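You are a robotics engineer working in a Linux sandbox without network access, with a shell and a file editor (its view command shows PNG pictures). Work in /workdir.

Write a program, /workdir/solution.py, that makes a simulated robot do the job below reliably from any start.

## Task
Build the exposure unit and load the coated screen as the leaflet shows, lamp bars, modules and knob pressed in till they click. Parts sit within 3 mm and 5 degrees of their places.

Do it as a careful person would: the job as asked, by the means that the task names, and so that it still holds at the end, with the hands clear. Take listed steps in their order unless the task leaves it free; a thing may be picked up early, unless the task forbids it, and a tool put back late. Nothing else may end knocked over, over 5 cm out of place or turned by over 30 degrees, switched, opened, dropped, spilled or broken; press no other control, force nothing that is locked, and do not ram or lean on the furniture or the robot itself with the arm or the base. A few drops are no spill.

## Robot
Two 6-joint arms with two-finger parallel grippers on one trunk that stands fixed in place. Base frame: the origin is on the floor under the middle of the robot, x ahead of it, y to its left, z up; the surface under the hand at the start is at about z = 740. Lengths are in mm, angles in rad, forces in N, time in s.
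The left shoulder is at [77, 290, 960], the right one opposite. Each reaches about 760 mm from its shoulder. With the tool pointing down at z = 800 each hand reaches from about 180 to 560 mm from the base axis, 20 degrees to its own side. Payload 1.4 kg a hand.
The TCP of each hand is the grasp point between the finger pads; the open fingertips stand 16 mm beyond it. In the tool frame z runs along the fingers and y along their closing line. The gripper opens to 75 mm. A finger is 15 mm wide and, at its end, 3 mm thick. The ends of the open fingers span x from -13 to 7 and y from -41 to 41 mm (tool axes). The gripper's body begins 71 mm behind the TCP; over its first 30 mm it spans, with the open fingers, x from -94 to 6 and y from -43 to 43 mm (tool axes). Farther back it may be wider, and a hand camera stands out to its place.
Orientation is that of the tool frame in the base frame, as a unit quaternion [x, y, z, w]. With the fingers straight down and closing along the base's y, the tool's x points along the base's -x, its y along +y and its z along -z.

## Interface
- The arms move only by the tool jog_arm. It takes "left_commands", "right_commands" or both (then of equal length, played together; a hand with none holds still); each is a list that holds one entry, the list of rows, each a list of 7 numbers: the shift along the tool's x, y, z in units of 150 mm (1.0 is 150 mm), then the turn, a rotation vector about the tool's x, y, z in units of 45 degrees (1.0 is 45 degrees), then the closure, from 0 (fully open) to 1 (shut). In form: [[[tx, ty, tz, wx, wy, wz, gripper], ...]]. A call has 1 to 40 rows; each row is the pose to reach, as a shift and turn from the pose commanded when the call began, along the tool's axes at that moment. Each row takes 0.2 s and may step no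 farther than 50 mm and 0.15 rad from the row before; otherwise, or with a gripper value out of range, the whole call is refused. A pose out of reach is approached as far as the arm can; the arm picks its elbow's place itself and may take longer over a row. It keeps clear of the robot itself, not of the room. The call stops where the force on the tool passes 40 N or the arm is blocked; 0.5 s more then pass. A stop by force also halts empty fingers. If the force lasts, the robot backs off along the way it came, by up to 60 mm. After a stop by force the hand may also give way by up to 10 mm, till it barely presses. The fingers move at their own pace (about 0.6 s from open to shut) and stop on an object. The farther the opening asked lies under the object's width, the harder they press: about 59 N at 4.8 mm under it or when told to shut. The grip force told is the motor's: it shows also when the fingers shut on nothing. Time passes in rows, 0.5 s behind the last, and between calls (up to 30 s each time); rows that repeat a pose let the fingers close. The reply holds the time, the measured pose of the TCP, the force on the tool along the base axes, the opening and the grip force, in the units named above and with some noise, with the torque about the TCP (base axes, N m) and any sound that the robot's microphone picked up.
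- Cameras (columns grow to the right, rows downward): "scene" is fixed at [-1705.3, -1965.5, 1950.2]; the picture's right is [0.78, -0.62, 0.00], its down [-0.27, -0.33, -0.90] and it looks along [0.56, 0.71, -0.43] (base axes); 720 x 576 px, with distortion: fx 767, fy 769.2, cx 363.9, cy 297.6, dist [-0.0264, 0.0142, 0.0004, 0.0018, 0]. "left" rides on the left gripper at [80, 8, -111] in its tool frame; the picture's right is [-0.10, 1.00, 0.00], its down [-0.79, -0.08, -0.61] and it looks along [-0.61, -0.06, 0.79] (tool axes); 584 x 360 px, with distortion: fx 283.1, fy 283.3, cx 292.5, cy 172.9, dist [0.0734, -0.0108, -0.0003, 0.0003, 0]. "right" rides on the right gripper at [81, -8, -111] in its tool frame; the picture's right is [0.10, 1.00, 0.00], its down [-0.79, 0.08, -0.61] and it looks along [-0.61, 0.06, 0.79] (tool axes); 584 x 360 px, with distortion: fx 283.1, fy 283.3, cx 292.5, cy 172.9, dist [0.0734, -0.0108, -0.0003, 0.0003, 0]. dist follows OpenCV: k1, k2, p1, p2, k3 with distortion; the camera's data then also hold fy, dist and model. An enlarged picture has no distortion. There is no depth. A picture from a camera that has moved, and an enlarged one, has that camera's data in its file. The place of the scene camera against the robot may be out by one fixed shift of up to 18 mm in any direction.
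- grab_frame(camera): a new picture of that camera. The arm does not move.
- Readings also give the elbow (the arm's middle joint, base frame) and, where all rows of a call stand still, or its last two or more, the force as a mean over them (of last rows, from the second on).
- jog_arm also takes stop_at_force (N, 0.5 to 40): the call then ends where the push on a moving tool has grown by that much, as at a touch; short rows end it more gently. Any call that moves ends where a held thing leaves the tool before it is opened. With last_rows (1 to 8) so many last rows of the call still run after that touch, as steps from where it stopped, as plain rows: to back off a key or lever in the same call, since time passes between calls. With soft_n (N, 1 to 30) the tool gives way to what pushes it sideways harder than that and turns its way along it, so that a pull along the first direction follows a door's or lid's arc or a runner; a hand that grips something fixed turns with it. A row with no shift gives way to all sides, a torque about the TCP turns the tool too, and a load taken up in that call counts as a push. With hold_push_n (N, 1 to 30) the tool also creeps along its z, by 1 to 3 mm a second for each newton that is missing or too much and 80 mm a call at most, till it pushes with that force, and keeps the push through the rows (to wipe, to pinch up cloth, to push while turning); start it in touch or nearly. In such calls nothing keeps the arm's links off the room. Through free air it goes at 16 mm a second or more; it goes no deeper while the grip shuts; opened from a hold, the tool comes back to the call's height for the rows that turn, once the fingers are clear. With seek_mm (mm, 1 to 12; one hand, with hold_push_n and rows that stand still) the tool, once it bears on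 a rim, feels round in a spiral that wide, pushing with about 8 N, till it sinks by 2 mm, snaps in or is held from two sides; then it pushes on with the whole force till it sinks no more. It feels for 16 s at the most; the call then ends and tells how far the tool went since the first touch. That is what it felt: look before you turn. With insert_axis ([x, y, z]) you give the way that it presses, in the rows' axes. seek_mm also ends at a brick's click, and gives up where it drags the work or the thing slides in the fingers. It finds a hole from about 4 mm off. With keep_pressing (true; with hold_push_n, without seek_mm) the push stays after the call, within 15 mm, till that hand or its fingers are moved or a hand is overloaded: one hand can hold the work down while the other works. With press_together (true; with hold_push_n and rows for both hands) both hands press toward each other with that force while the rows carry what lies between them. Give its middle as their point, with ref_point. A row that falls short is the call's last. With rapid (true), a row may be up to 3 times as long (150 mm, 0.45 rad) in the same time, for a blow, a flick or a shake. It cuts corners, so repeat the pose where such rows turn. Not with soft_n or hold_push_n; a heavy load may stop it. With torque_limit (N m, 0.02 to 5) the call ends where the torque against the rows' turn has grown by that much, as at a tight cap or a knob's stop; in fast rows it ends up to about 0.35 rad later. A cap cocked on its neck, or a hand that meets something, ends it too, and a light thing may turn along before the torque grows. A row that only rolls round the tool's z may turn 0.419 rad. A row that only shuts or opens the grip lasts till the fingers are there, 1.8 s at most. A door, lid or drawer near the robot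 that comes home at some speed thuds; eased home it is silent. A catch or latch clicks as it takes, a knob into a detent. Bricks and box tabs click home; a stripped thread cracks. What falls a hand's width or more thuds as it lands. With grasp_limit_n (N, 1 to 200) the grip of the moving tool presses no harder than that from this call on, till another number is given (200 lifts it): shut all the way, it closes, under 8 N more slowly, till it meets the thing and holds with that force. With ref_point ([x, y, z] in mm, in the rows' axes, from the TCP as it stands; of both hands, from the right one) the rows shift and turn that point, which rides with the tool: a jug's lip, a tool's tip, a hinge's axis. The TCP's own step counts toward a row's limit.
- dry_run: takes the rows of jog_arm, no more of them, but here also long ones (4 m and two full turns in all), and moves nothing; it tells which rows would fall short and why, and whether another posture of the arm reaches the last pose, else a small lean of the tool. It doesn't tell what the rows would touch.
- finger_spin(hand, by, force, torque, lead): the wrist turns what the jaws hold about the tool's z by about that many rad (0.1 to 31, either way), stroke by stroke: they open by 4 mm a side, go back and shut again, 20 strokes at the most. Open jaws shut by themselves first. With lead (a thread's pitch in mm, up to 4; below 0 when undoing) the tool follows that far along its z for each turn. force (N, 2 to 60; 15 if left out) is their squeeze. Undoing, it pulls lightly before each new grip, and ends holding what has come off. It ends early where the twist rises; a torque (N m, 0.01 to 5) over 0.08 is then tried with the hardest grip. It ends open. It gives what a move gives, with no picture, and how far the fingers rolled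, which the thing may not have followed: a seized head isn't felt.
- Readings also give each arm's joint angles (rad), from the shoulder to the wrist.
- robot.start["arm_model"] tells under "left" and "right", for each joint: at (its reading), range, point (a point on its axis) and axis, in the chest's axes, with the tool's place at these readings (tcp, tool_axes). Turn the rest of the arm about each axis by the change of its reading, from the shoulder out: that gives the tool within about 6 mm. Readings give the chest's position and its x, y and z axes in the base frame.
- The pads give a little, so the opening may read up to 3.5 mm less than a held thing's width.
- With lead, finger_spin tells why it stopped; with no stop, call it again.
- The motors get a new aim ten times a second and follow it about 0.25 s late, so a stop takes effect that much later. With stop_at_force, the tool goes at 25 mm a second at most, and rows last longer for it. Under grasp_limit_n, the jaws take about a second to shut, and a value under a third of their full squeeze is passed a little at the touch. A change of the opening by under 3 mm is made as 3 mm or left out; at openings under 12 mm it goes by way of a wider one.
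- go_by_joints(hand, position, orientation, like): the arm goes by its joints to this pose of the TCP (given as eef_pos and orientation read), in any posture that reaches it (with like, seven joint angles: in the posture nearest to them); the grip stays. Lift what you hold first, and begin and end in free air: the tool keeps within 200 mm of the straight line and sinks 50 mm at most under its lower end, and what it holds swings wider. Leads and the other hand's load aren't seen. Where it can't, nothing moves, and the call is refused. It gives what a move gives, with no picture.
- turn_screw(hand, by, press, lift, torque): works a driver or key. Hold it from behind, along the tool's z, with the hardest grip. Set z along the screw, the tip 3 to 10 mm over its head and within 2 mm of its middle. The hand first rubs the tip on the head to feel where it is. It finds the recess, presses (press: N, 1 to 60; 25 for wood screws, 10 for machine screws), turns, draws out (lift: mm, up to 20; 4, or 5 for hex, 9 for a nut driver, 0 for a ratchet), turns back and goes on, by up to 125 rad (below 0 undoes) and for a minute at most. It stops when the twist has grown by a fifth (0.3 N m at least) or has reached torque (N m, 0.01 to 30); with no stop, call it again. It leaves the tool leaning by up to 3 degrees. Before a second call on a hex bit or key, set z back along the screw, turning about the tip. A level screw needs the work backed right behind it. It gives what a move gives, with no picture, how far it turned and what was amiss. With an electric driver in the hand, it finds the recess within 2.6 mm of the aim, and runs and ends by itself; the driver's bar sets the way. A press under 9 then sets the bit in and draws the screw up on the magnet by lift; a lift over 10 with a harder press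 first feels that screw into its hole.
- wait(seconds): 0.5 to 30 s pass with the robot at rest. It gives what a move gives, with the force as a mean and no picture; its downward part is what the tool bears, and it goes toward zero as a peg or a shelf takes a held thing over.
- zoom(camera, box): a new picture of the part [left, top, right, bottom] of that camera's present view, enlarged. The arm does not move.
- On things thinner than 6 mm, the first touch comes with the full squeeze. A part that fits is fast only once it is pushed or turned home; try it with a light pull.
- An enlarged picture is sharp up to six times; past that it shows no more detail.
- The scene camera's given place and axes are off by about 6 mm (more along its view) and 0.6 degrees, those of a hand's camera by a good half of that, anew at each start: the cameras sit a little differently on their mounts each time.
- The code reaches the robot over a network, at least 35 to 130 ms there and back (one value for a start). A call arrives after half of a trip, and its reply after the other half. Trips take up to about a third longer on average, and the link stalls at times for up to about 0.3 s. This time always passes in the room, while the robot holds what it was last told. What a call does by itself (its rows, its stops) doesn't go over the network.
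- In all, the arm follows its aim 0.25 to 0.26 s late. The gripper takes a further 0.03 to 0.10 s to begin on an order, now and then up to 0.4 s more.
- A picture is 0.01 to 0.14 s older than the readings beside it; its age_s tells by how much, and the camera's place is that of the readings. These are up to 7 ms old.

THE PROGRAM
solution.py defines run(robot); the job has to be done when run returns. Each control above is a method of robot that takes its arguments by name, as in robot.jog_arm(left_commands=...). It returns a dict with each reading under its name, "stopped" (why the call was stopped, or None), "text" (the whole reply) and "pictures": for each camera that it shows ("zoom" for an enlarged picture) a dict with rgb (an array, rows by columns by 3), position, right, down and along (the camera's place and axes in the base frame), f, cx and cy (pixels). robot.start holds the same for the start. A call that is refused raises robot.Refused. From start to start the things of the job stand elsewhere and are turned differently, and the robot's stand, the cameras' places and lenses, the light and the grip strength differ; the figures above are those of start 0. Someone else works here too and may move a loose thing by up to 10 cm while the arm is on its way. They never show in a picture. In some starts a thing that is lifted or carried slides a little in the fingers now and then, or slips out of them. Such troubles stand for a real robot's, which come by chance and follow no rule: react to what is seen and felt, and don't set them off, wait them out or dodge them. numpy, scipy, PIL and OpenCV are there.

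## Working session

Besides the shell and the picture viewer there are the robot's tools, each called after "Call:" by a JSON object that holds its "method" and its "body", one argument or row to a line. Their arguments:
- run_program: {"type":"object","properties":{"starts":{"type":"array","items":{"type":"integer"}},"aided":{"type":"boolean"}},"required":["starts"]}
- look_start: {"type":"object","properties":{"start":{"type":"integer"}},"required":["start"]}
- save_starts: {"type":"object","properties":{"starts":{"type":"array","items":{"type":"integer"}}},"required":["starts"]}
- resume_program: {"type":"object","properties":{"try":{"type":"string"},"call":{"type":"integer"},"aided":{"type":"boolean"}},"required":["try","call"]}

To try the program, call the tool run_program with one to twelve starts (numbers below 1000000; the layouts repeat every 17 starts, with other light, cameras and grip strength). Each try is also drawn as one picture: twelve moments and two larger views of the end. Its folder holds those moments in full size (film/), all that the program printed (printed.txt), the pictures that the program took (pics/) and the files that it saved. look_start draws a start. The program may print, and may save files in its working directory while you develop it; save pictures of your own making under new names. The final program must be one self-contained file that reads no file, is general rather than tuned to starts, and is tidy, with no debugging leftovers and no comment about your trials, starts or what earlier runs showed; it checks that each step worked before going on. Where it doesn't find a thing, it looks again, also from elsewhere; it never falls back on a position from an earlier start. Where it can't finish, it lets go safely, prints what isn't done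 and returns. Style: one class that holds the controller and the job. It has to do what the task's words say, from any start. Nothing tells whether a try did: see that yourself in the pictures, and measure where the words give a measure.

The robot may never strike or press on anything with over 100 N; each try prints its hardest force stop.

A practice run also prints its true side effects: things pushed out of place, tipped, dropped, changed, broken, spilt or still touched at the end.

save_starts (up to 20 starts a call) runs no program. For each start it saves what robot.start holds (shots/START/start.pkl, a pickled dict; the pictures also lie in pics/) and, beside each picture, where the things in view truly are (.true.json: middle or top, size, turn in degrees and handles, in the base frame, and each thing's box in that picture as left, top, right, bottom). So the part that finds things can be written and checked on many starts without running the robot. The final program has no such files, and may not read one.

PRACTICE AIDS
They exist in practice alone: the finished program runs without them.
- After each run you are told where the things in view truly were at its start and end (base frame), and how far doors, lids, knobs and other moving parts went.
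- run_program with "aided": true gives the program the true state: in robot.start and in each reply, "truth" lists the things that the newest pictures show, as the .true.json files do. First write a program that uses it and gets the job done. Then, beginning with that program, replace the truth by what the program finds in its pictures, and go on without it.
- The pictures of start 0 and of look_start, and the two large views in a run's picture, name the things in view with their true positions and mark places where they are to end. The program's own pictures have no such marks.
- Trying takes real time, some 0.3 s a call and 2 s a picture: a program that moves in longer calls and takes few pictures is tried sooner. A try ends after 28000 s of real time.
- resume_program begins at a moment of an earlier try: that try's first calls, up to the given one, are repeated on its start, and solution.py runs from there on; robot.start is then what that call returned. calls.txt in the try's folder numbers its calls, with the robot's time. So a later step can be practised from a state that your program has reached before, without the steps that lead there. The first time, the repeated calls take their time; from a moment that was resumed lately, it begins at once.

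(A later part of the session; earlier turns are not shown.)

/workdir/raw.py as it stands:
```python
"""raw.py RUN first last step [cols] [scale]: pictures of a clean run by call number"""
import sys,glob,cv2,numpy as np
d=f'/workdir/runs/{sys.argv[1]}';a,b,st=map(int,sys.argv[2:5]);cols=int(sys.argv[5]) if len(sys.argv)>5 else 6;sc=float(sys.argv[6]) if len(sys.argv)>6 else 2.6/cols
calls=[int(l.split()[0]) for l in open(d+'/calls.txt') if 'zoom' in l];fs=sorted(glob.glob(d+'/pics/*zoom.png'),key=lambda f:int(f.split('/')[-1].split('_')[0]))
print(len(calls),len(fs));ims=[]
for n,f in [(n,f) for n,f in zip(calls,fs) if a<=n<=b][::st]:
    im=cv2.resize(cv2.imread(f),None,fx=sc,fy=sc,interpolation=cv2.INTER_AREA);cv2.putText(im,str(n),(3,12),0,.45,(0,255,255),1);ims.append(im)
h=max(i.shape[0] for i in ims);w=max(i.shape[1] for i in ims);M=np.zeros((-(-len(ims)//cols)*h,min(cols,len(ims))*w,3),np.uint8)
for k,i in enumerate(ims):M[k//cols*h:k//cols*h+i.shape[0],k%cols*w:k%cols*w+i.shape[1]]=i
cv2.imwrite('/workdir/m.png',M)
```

View /workdir/m.png

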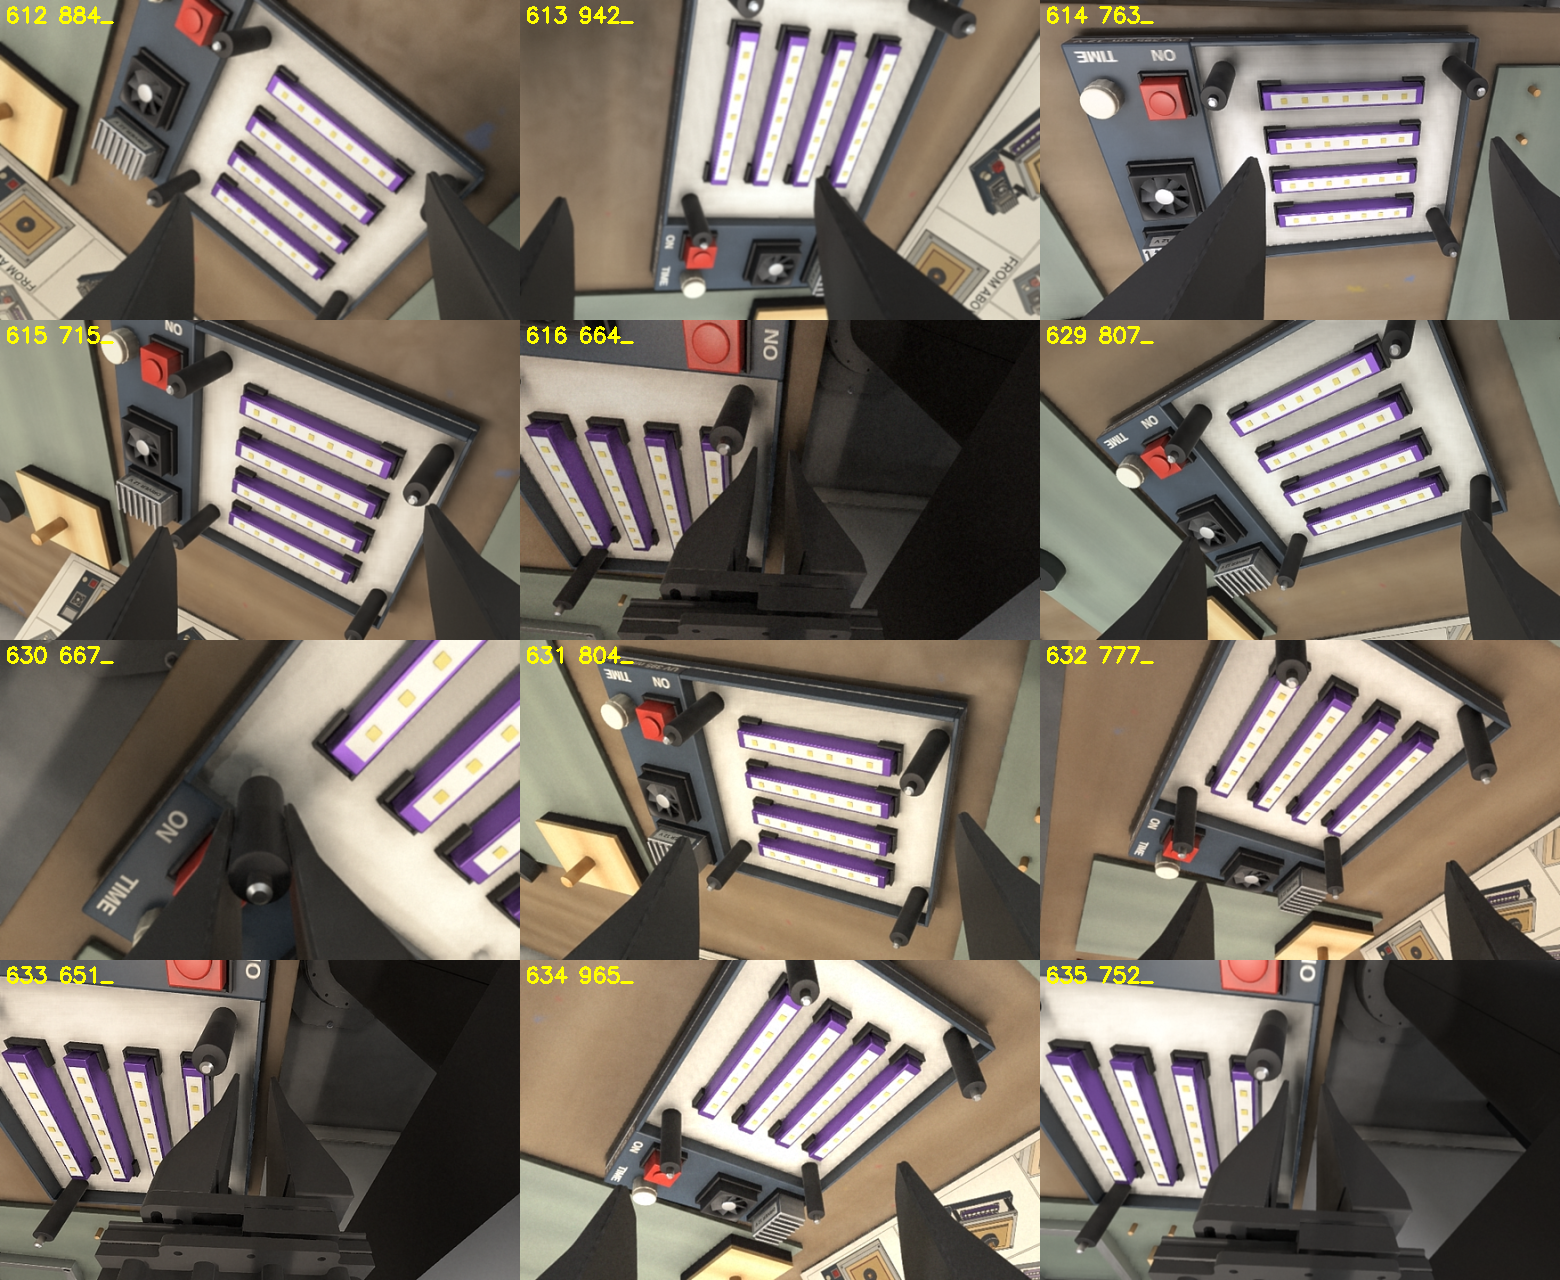

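View /workdir/m1.png

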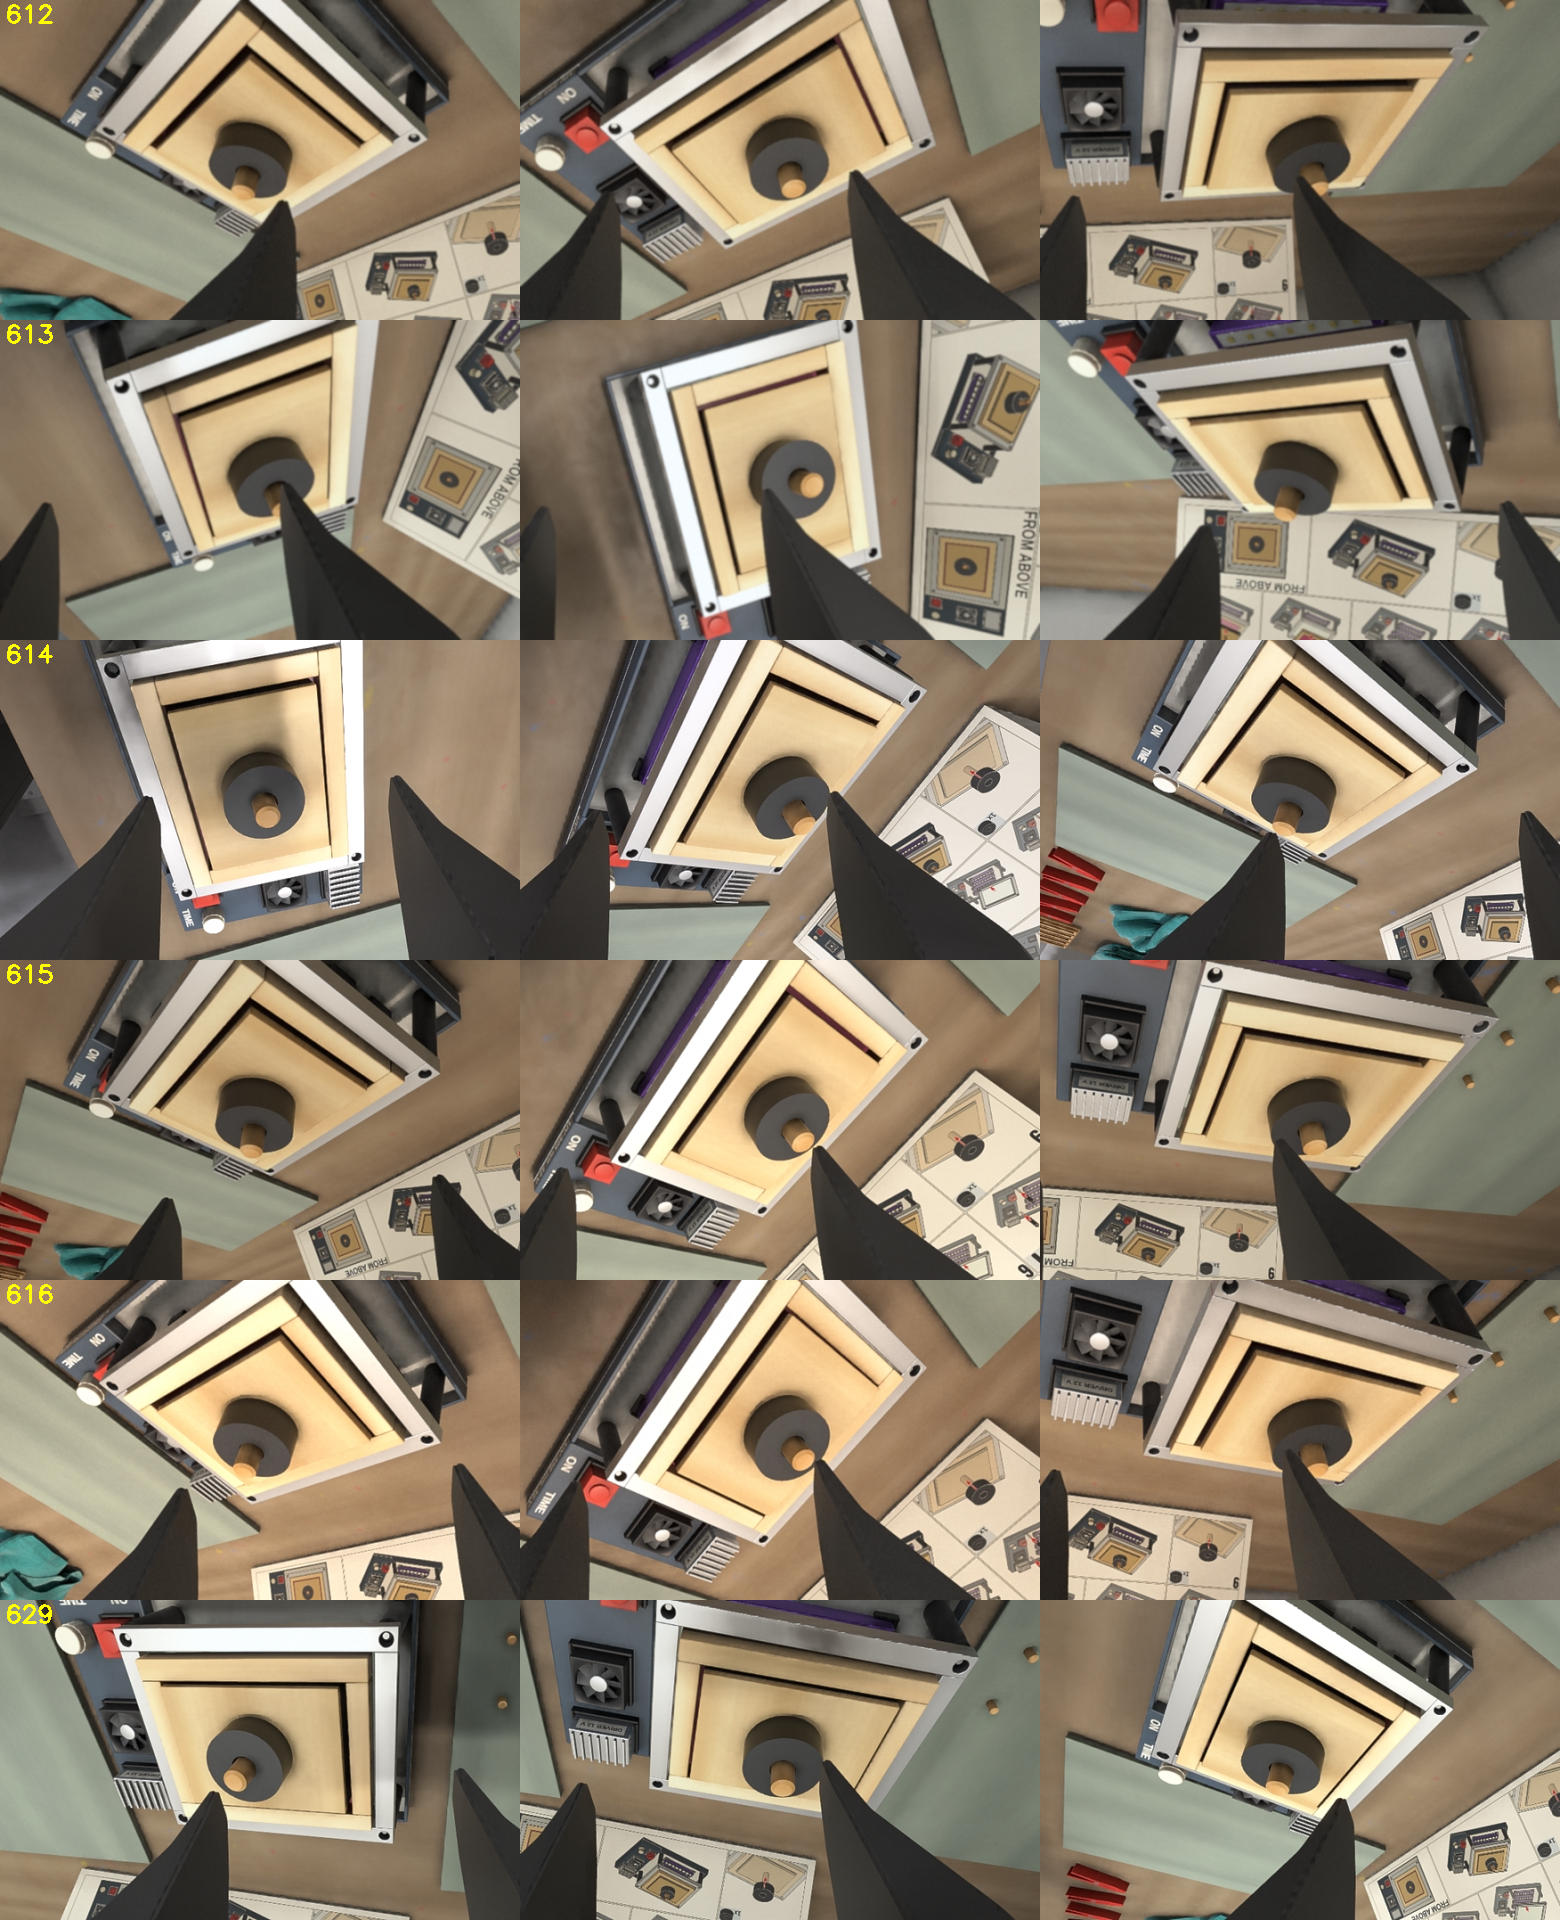

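View /workdir/m2.png

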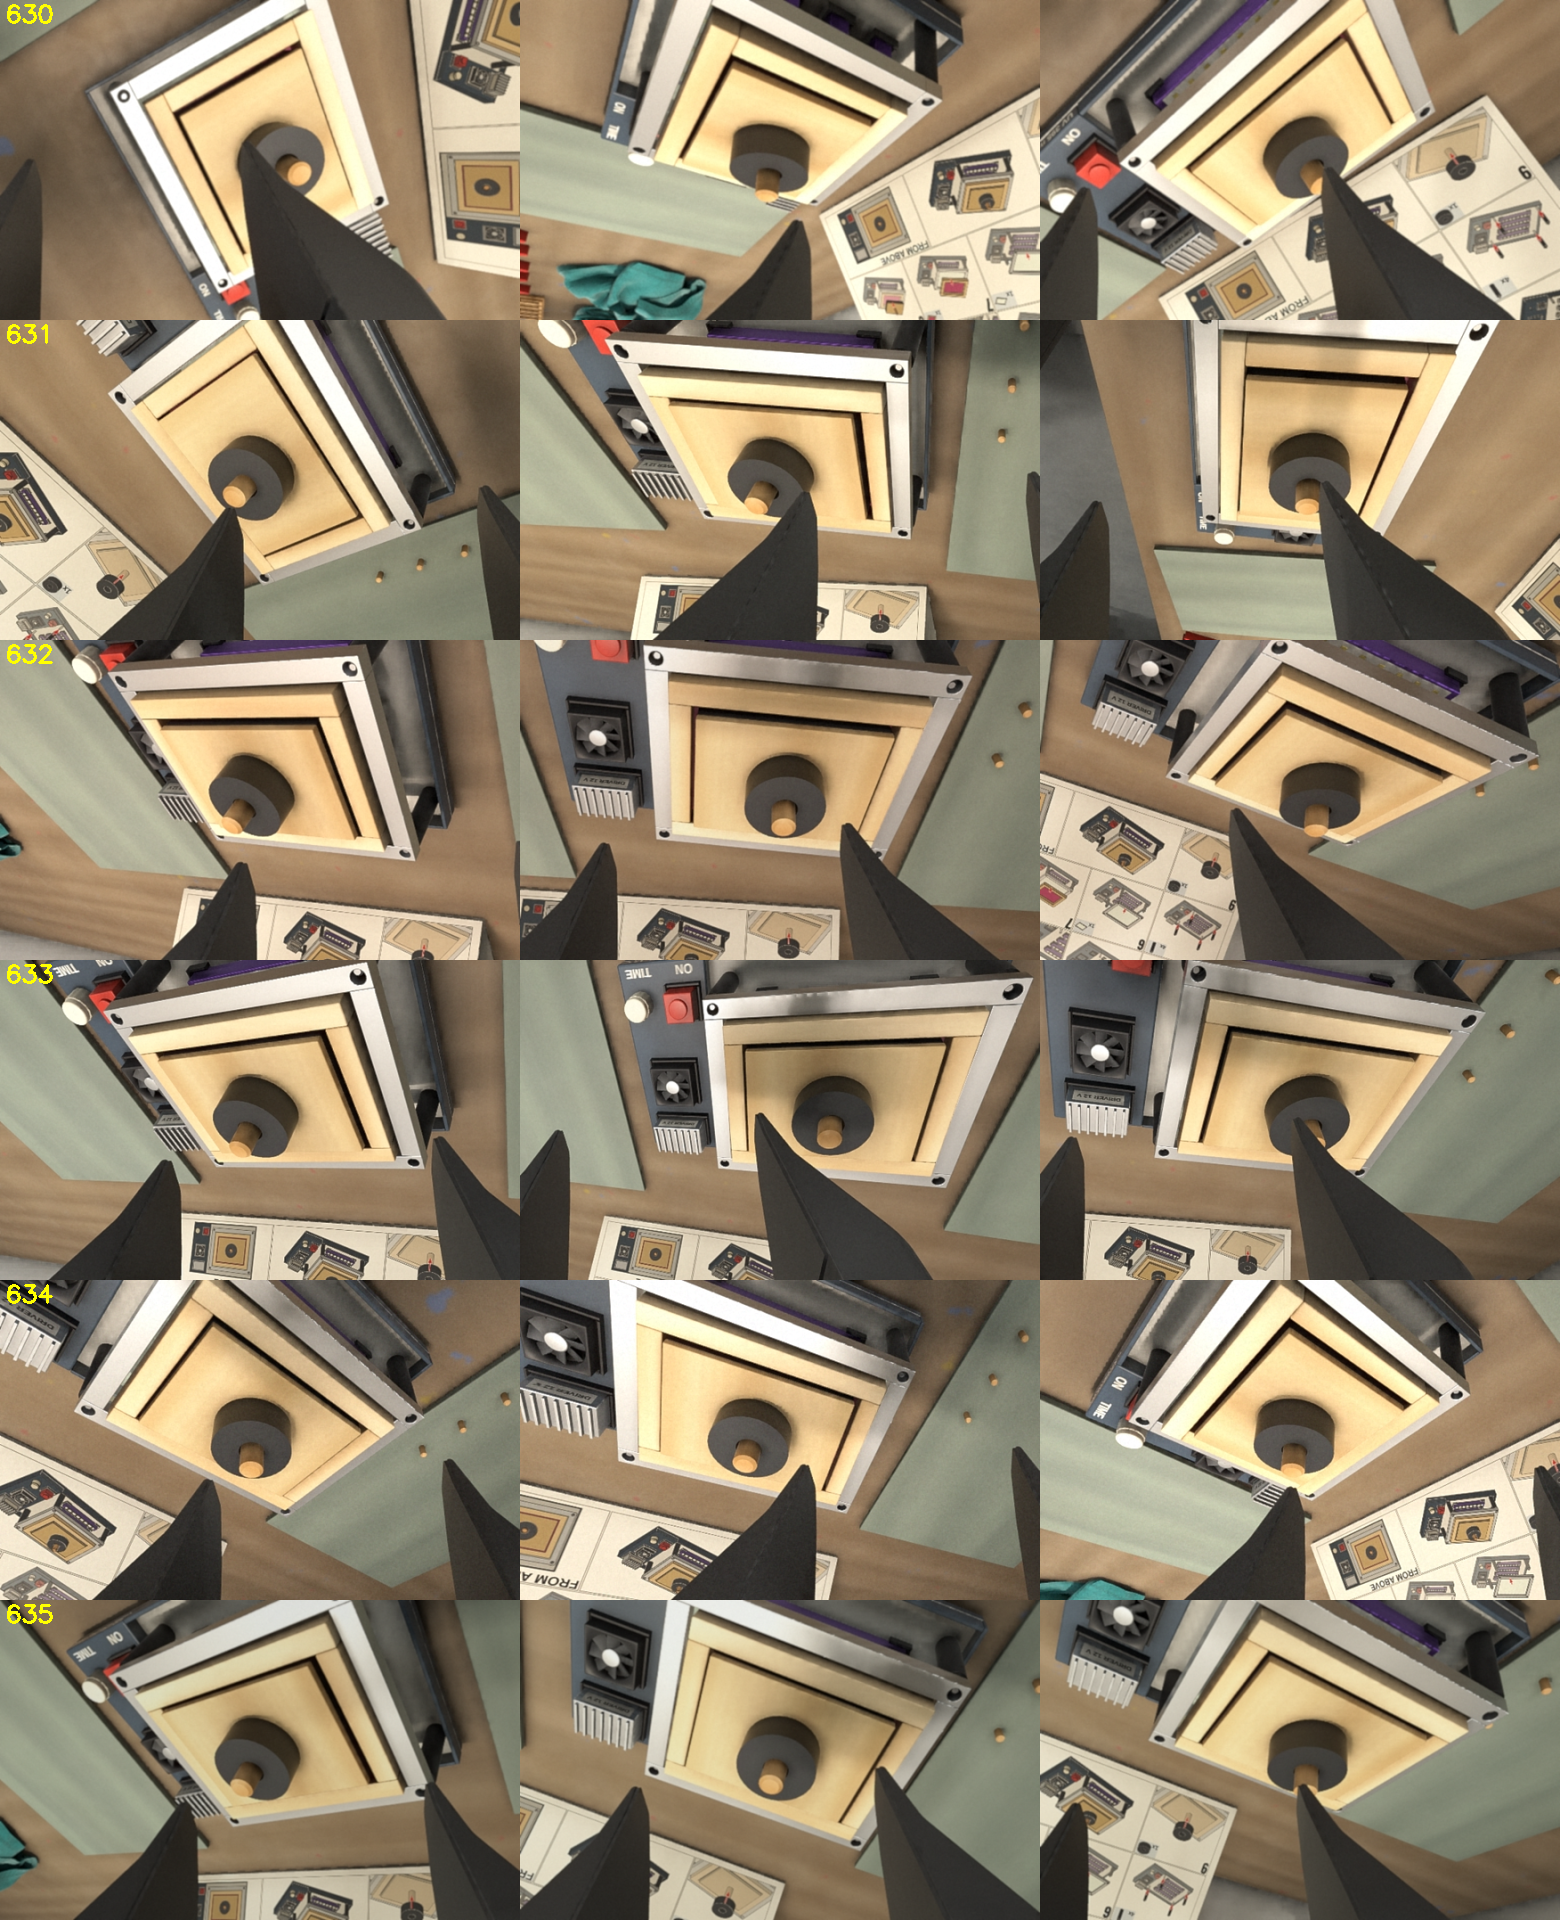

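```bash
cd /workdir; python3 raw.py 064_start630 700 830 3 4 0.6 2>&1 | tail -1; cmp solution.py old/solution_063.py && cmp solution.py runs/064_start635/solution.py && echo "final file = tested file"; grep -h "Trying" runs/06[34]_start*/printed.txt | cut -c1-110 | sort | uniq -c
```

```text
294 294
final file = tested file
      2 Trying again, as something is in the way to the switch.
      1 Trying again, as the bar is no longer where it was.
      2 Trying again, as the driver is no longer where it was.
      2 Trying again, as the left arm was stopped (out of reach).
      1 Trying again, as the left arm was stopped (stopped in row 3 (left hand): the held thing left the tool; the com
      1 Trying again, as the left arm was stopped (stopped in row 7 (left hand): the arm was blocked; the commanded po
      1 Trying again, as the post is no longer where it was.
      1 Trying again, as the right arm was stopped (stopped in row 8 (right hand): the held thing left the tool; the c
      1 Trying again, as the screen does not sit in its place.
      1 Trying again, as the screen is no longer where it was.
      1 Trying again, as the switch is no longer where it was.
```

View /workdir/m.png

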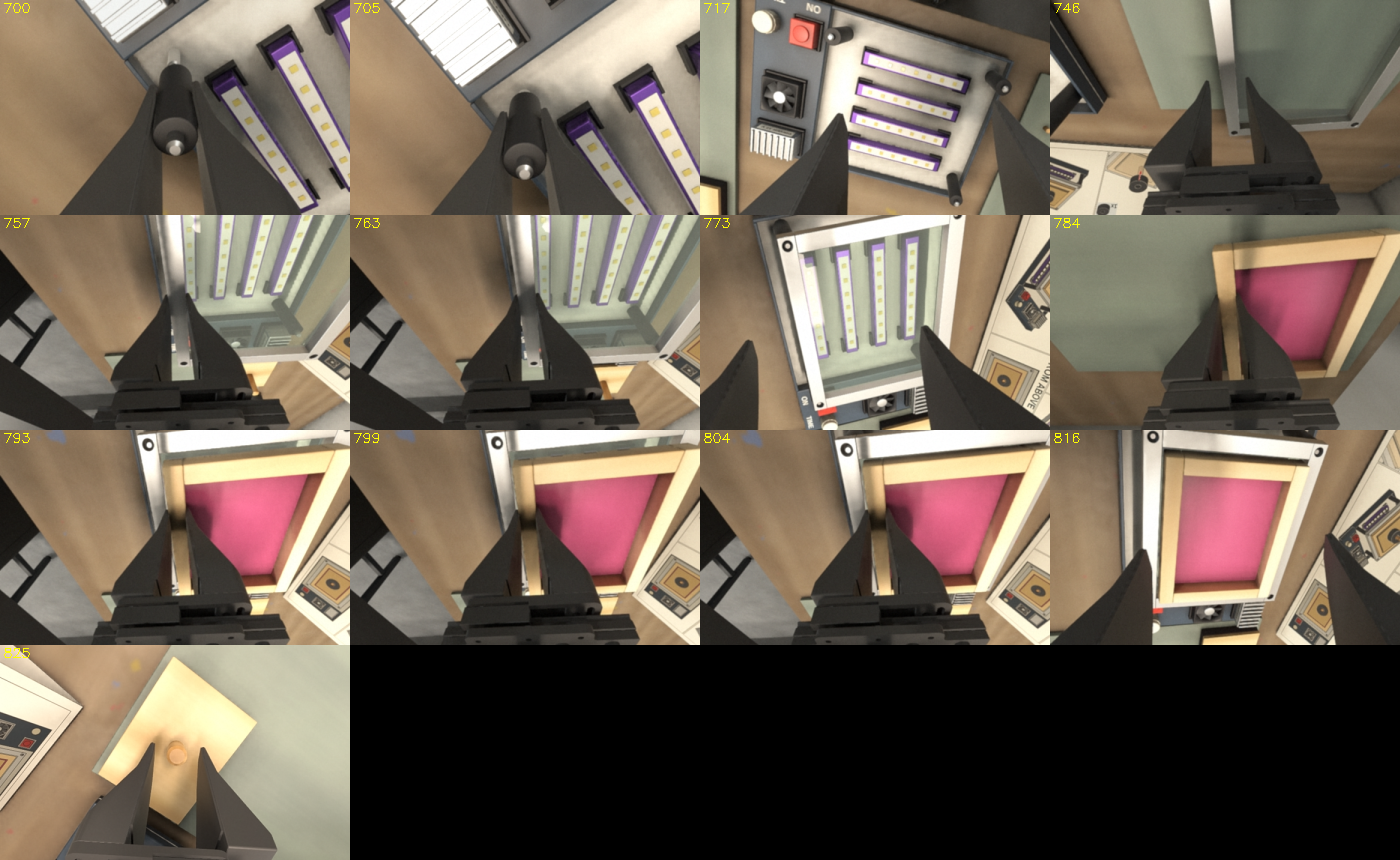

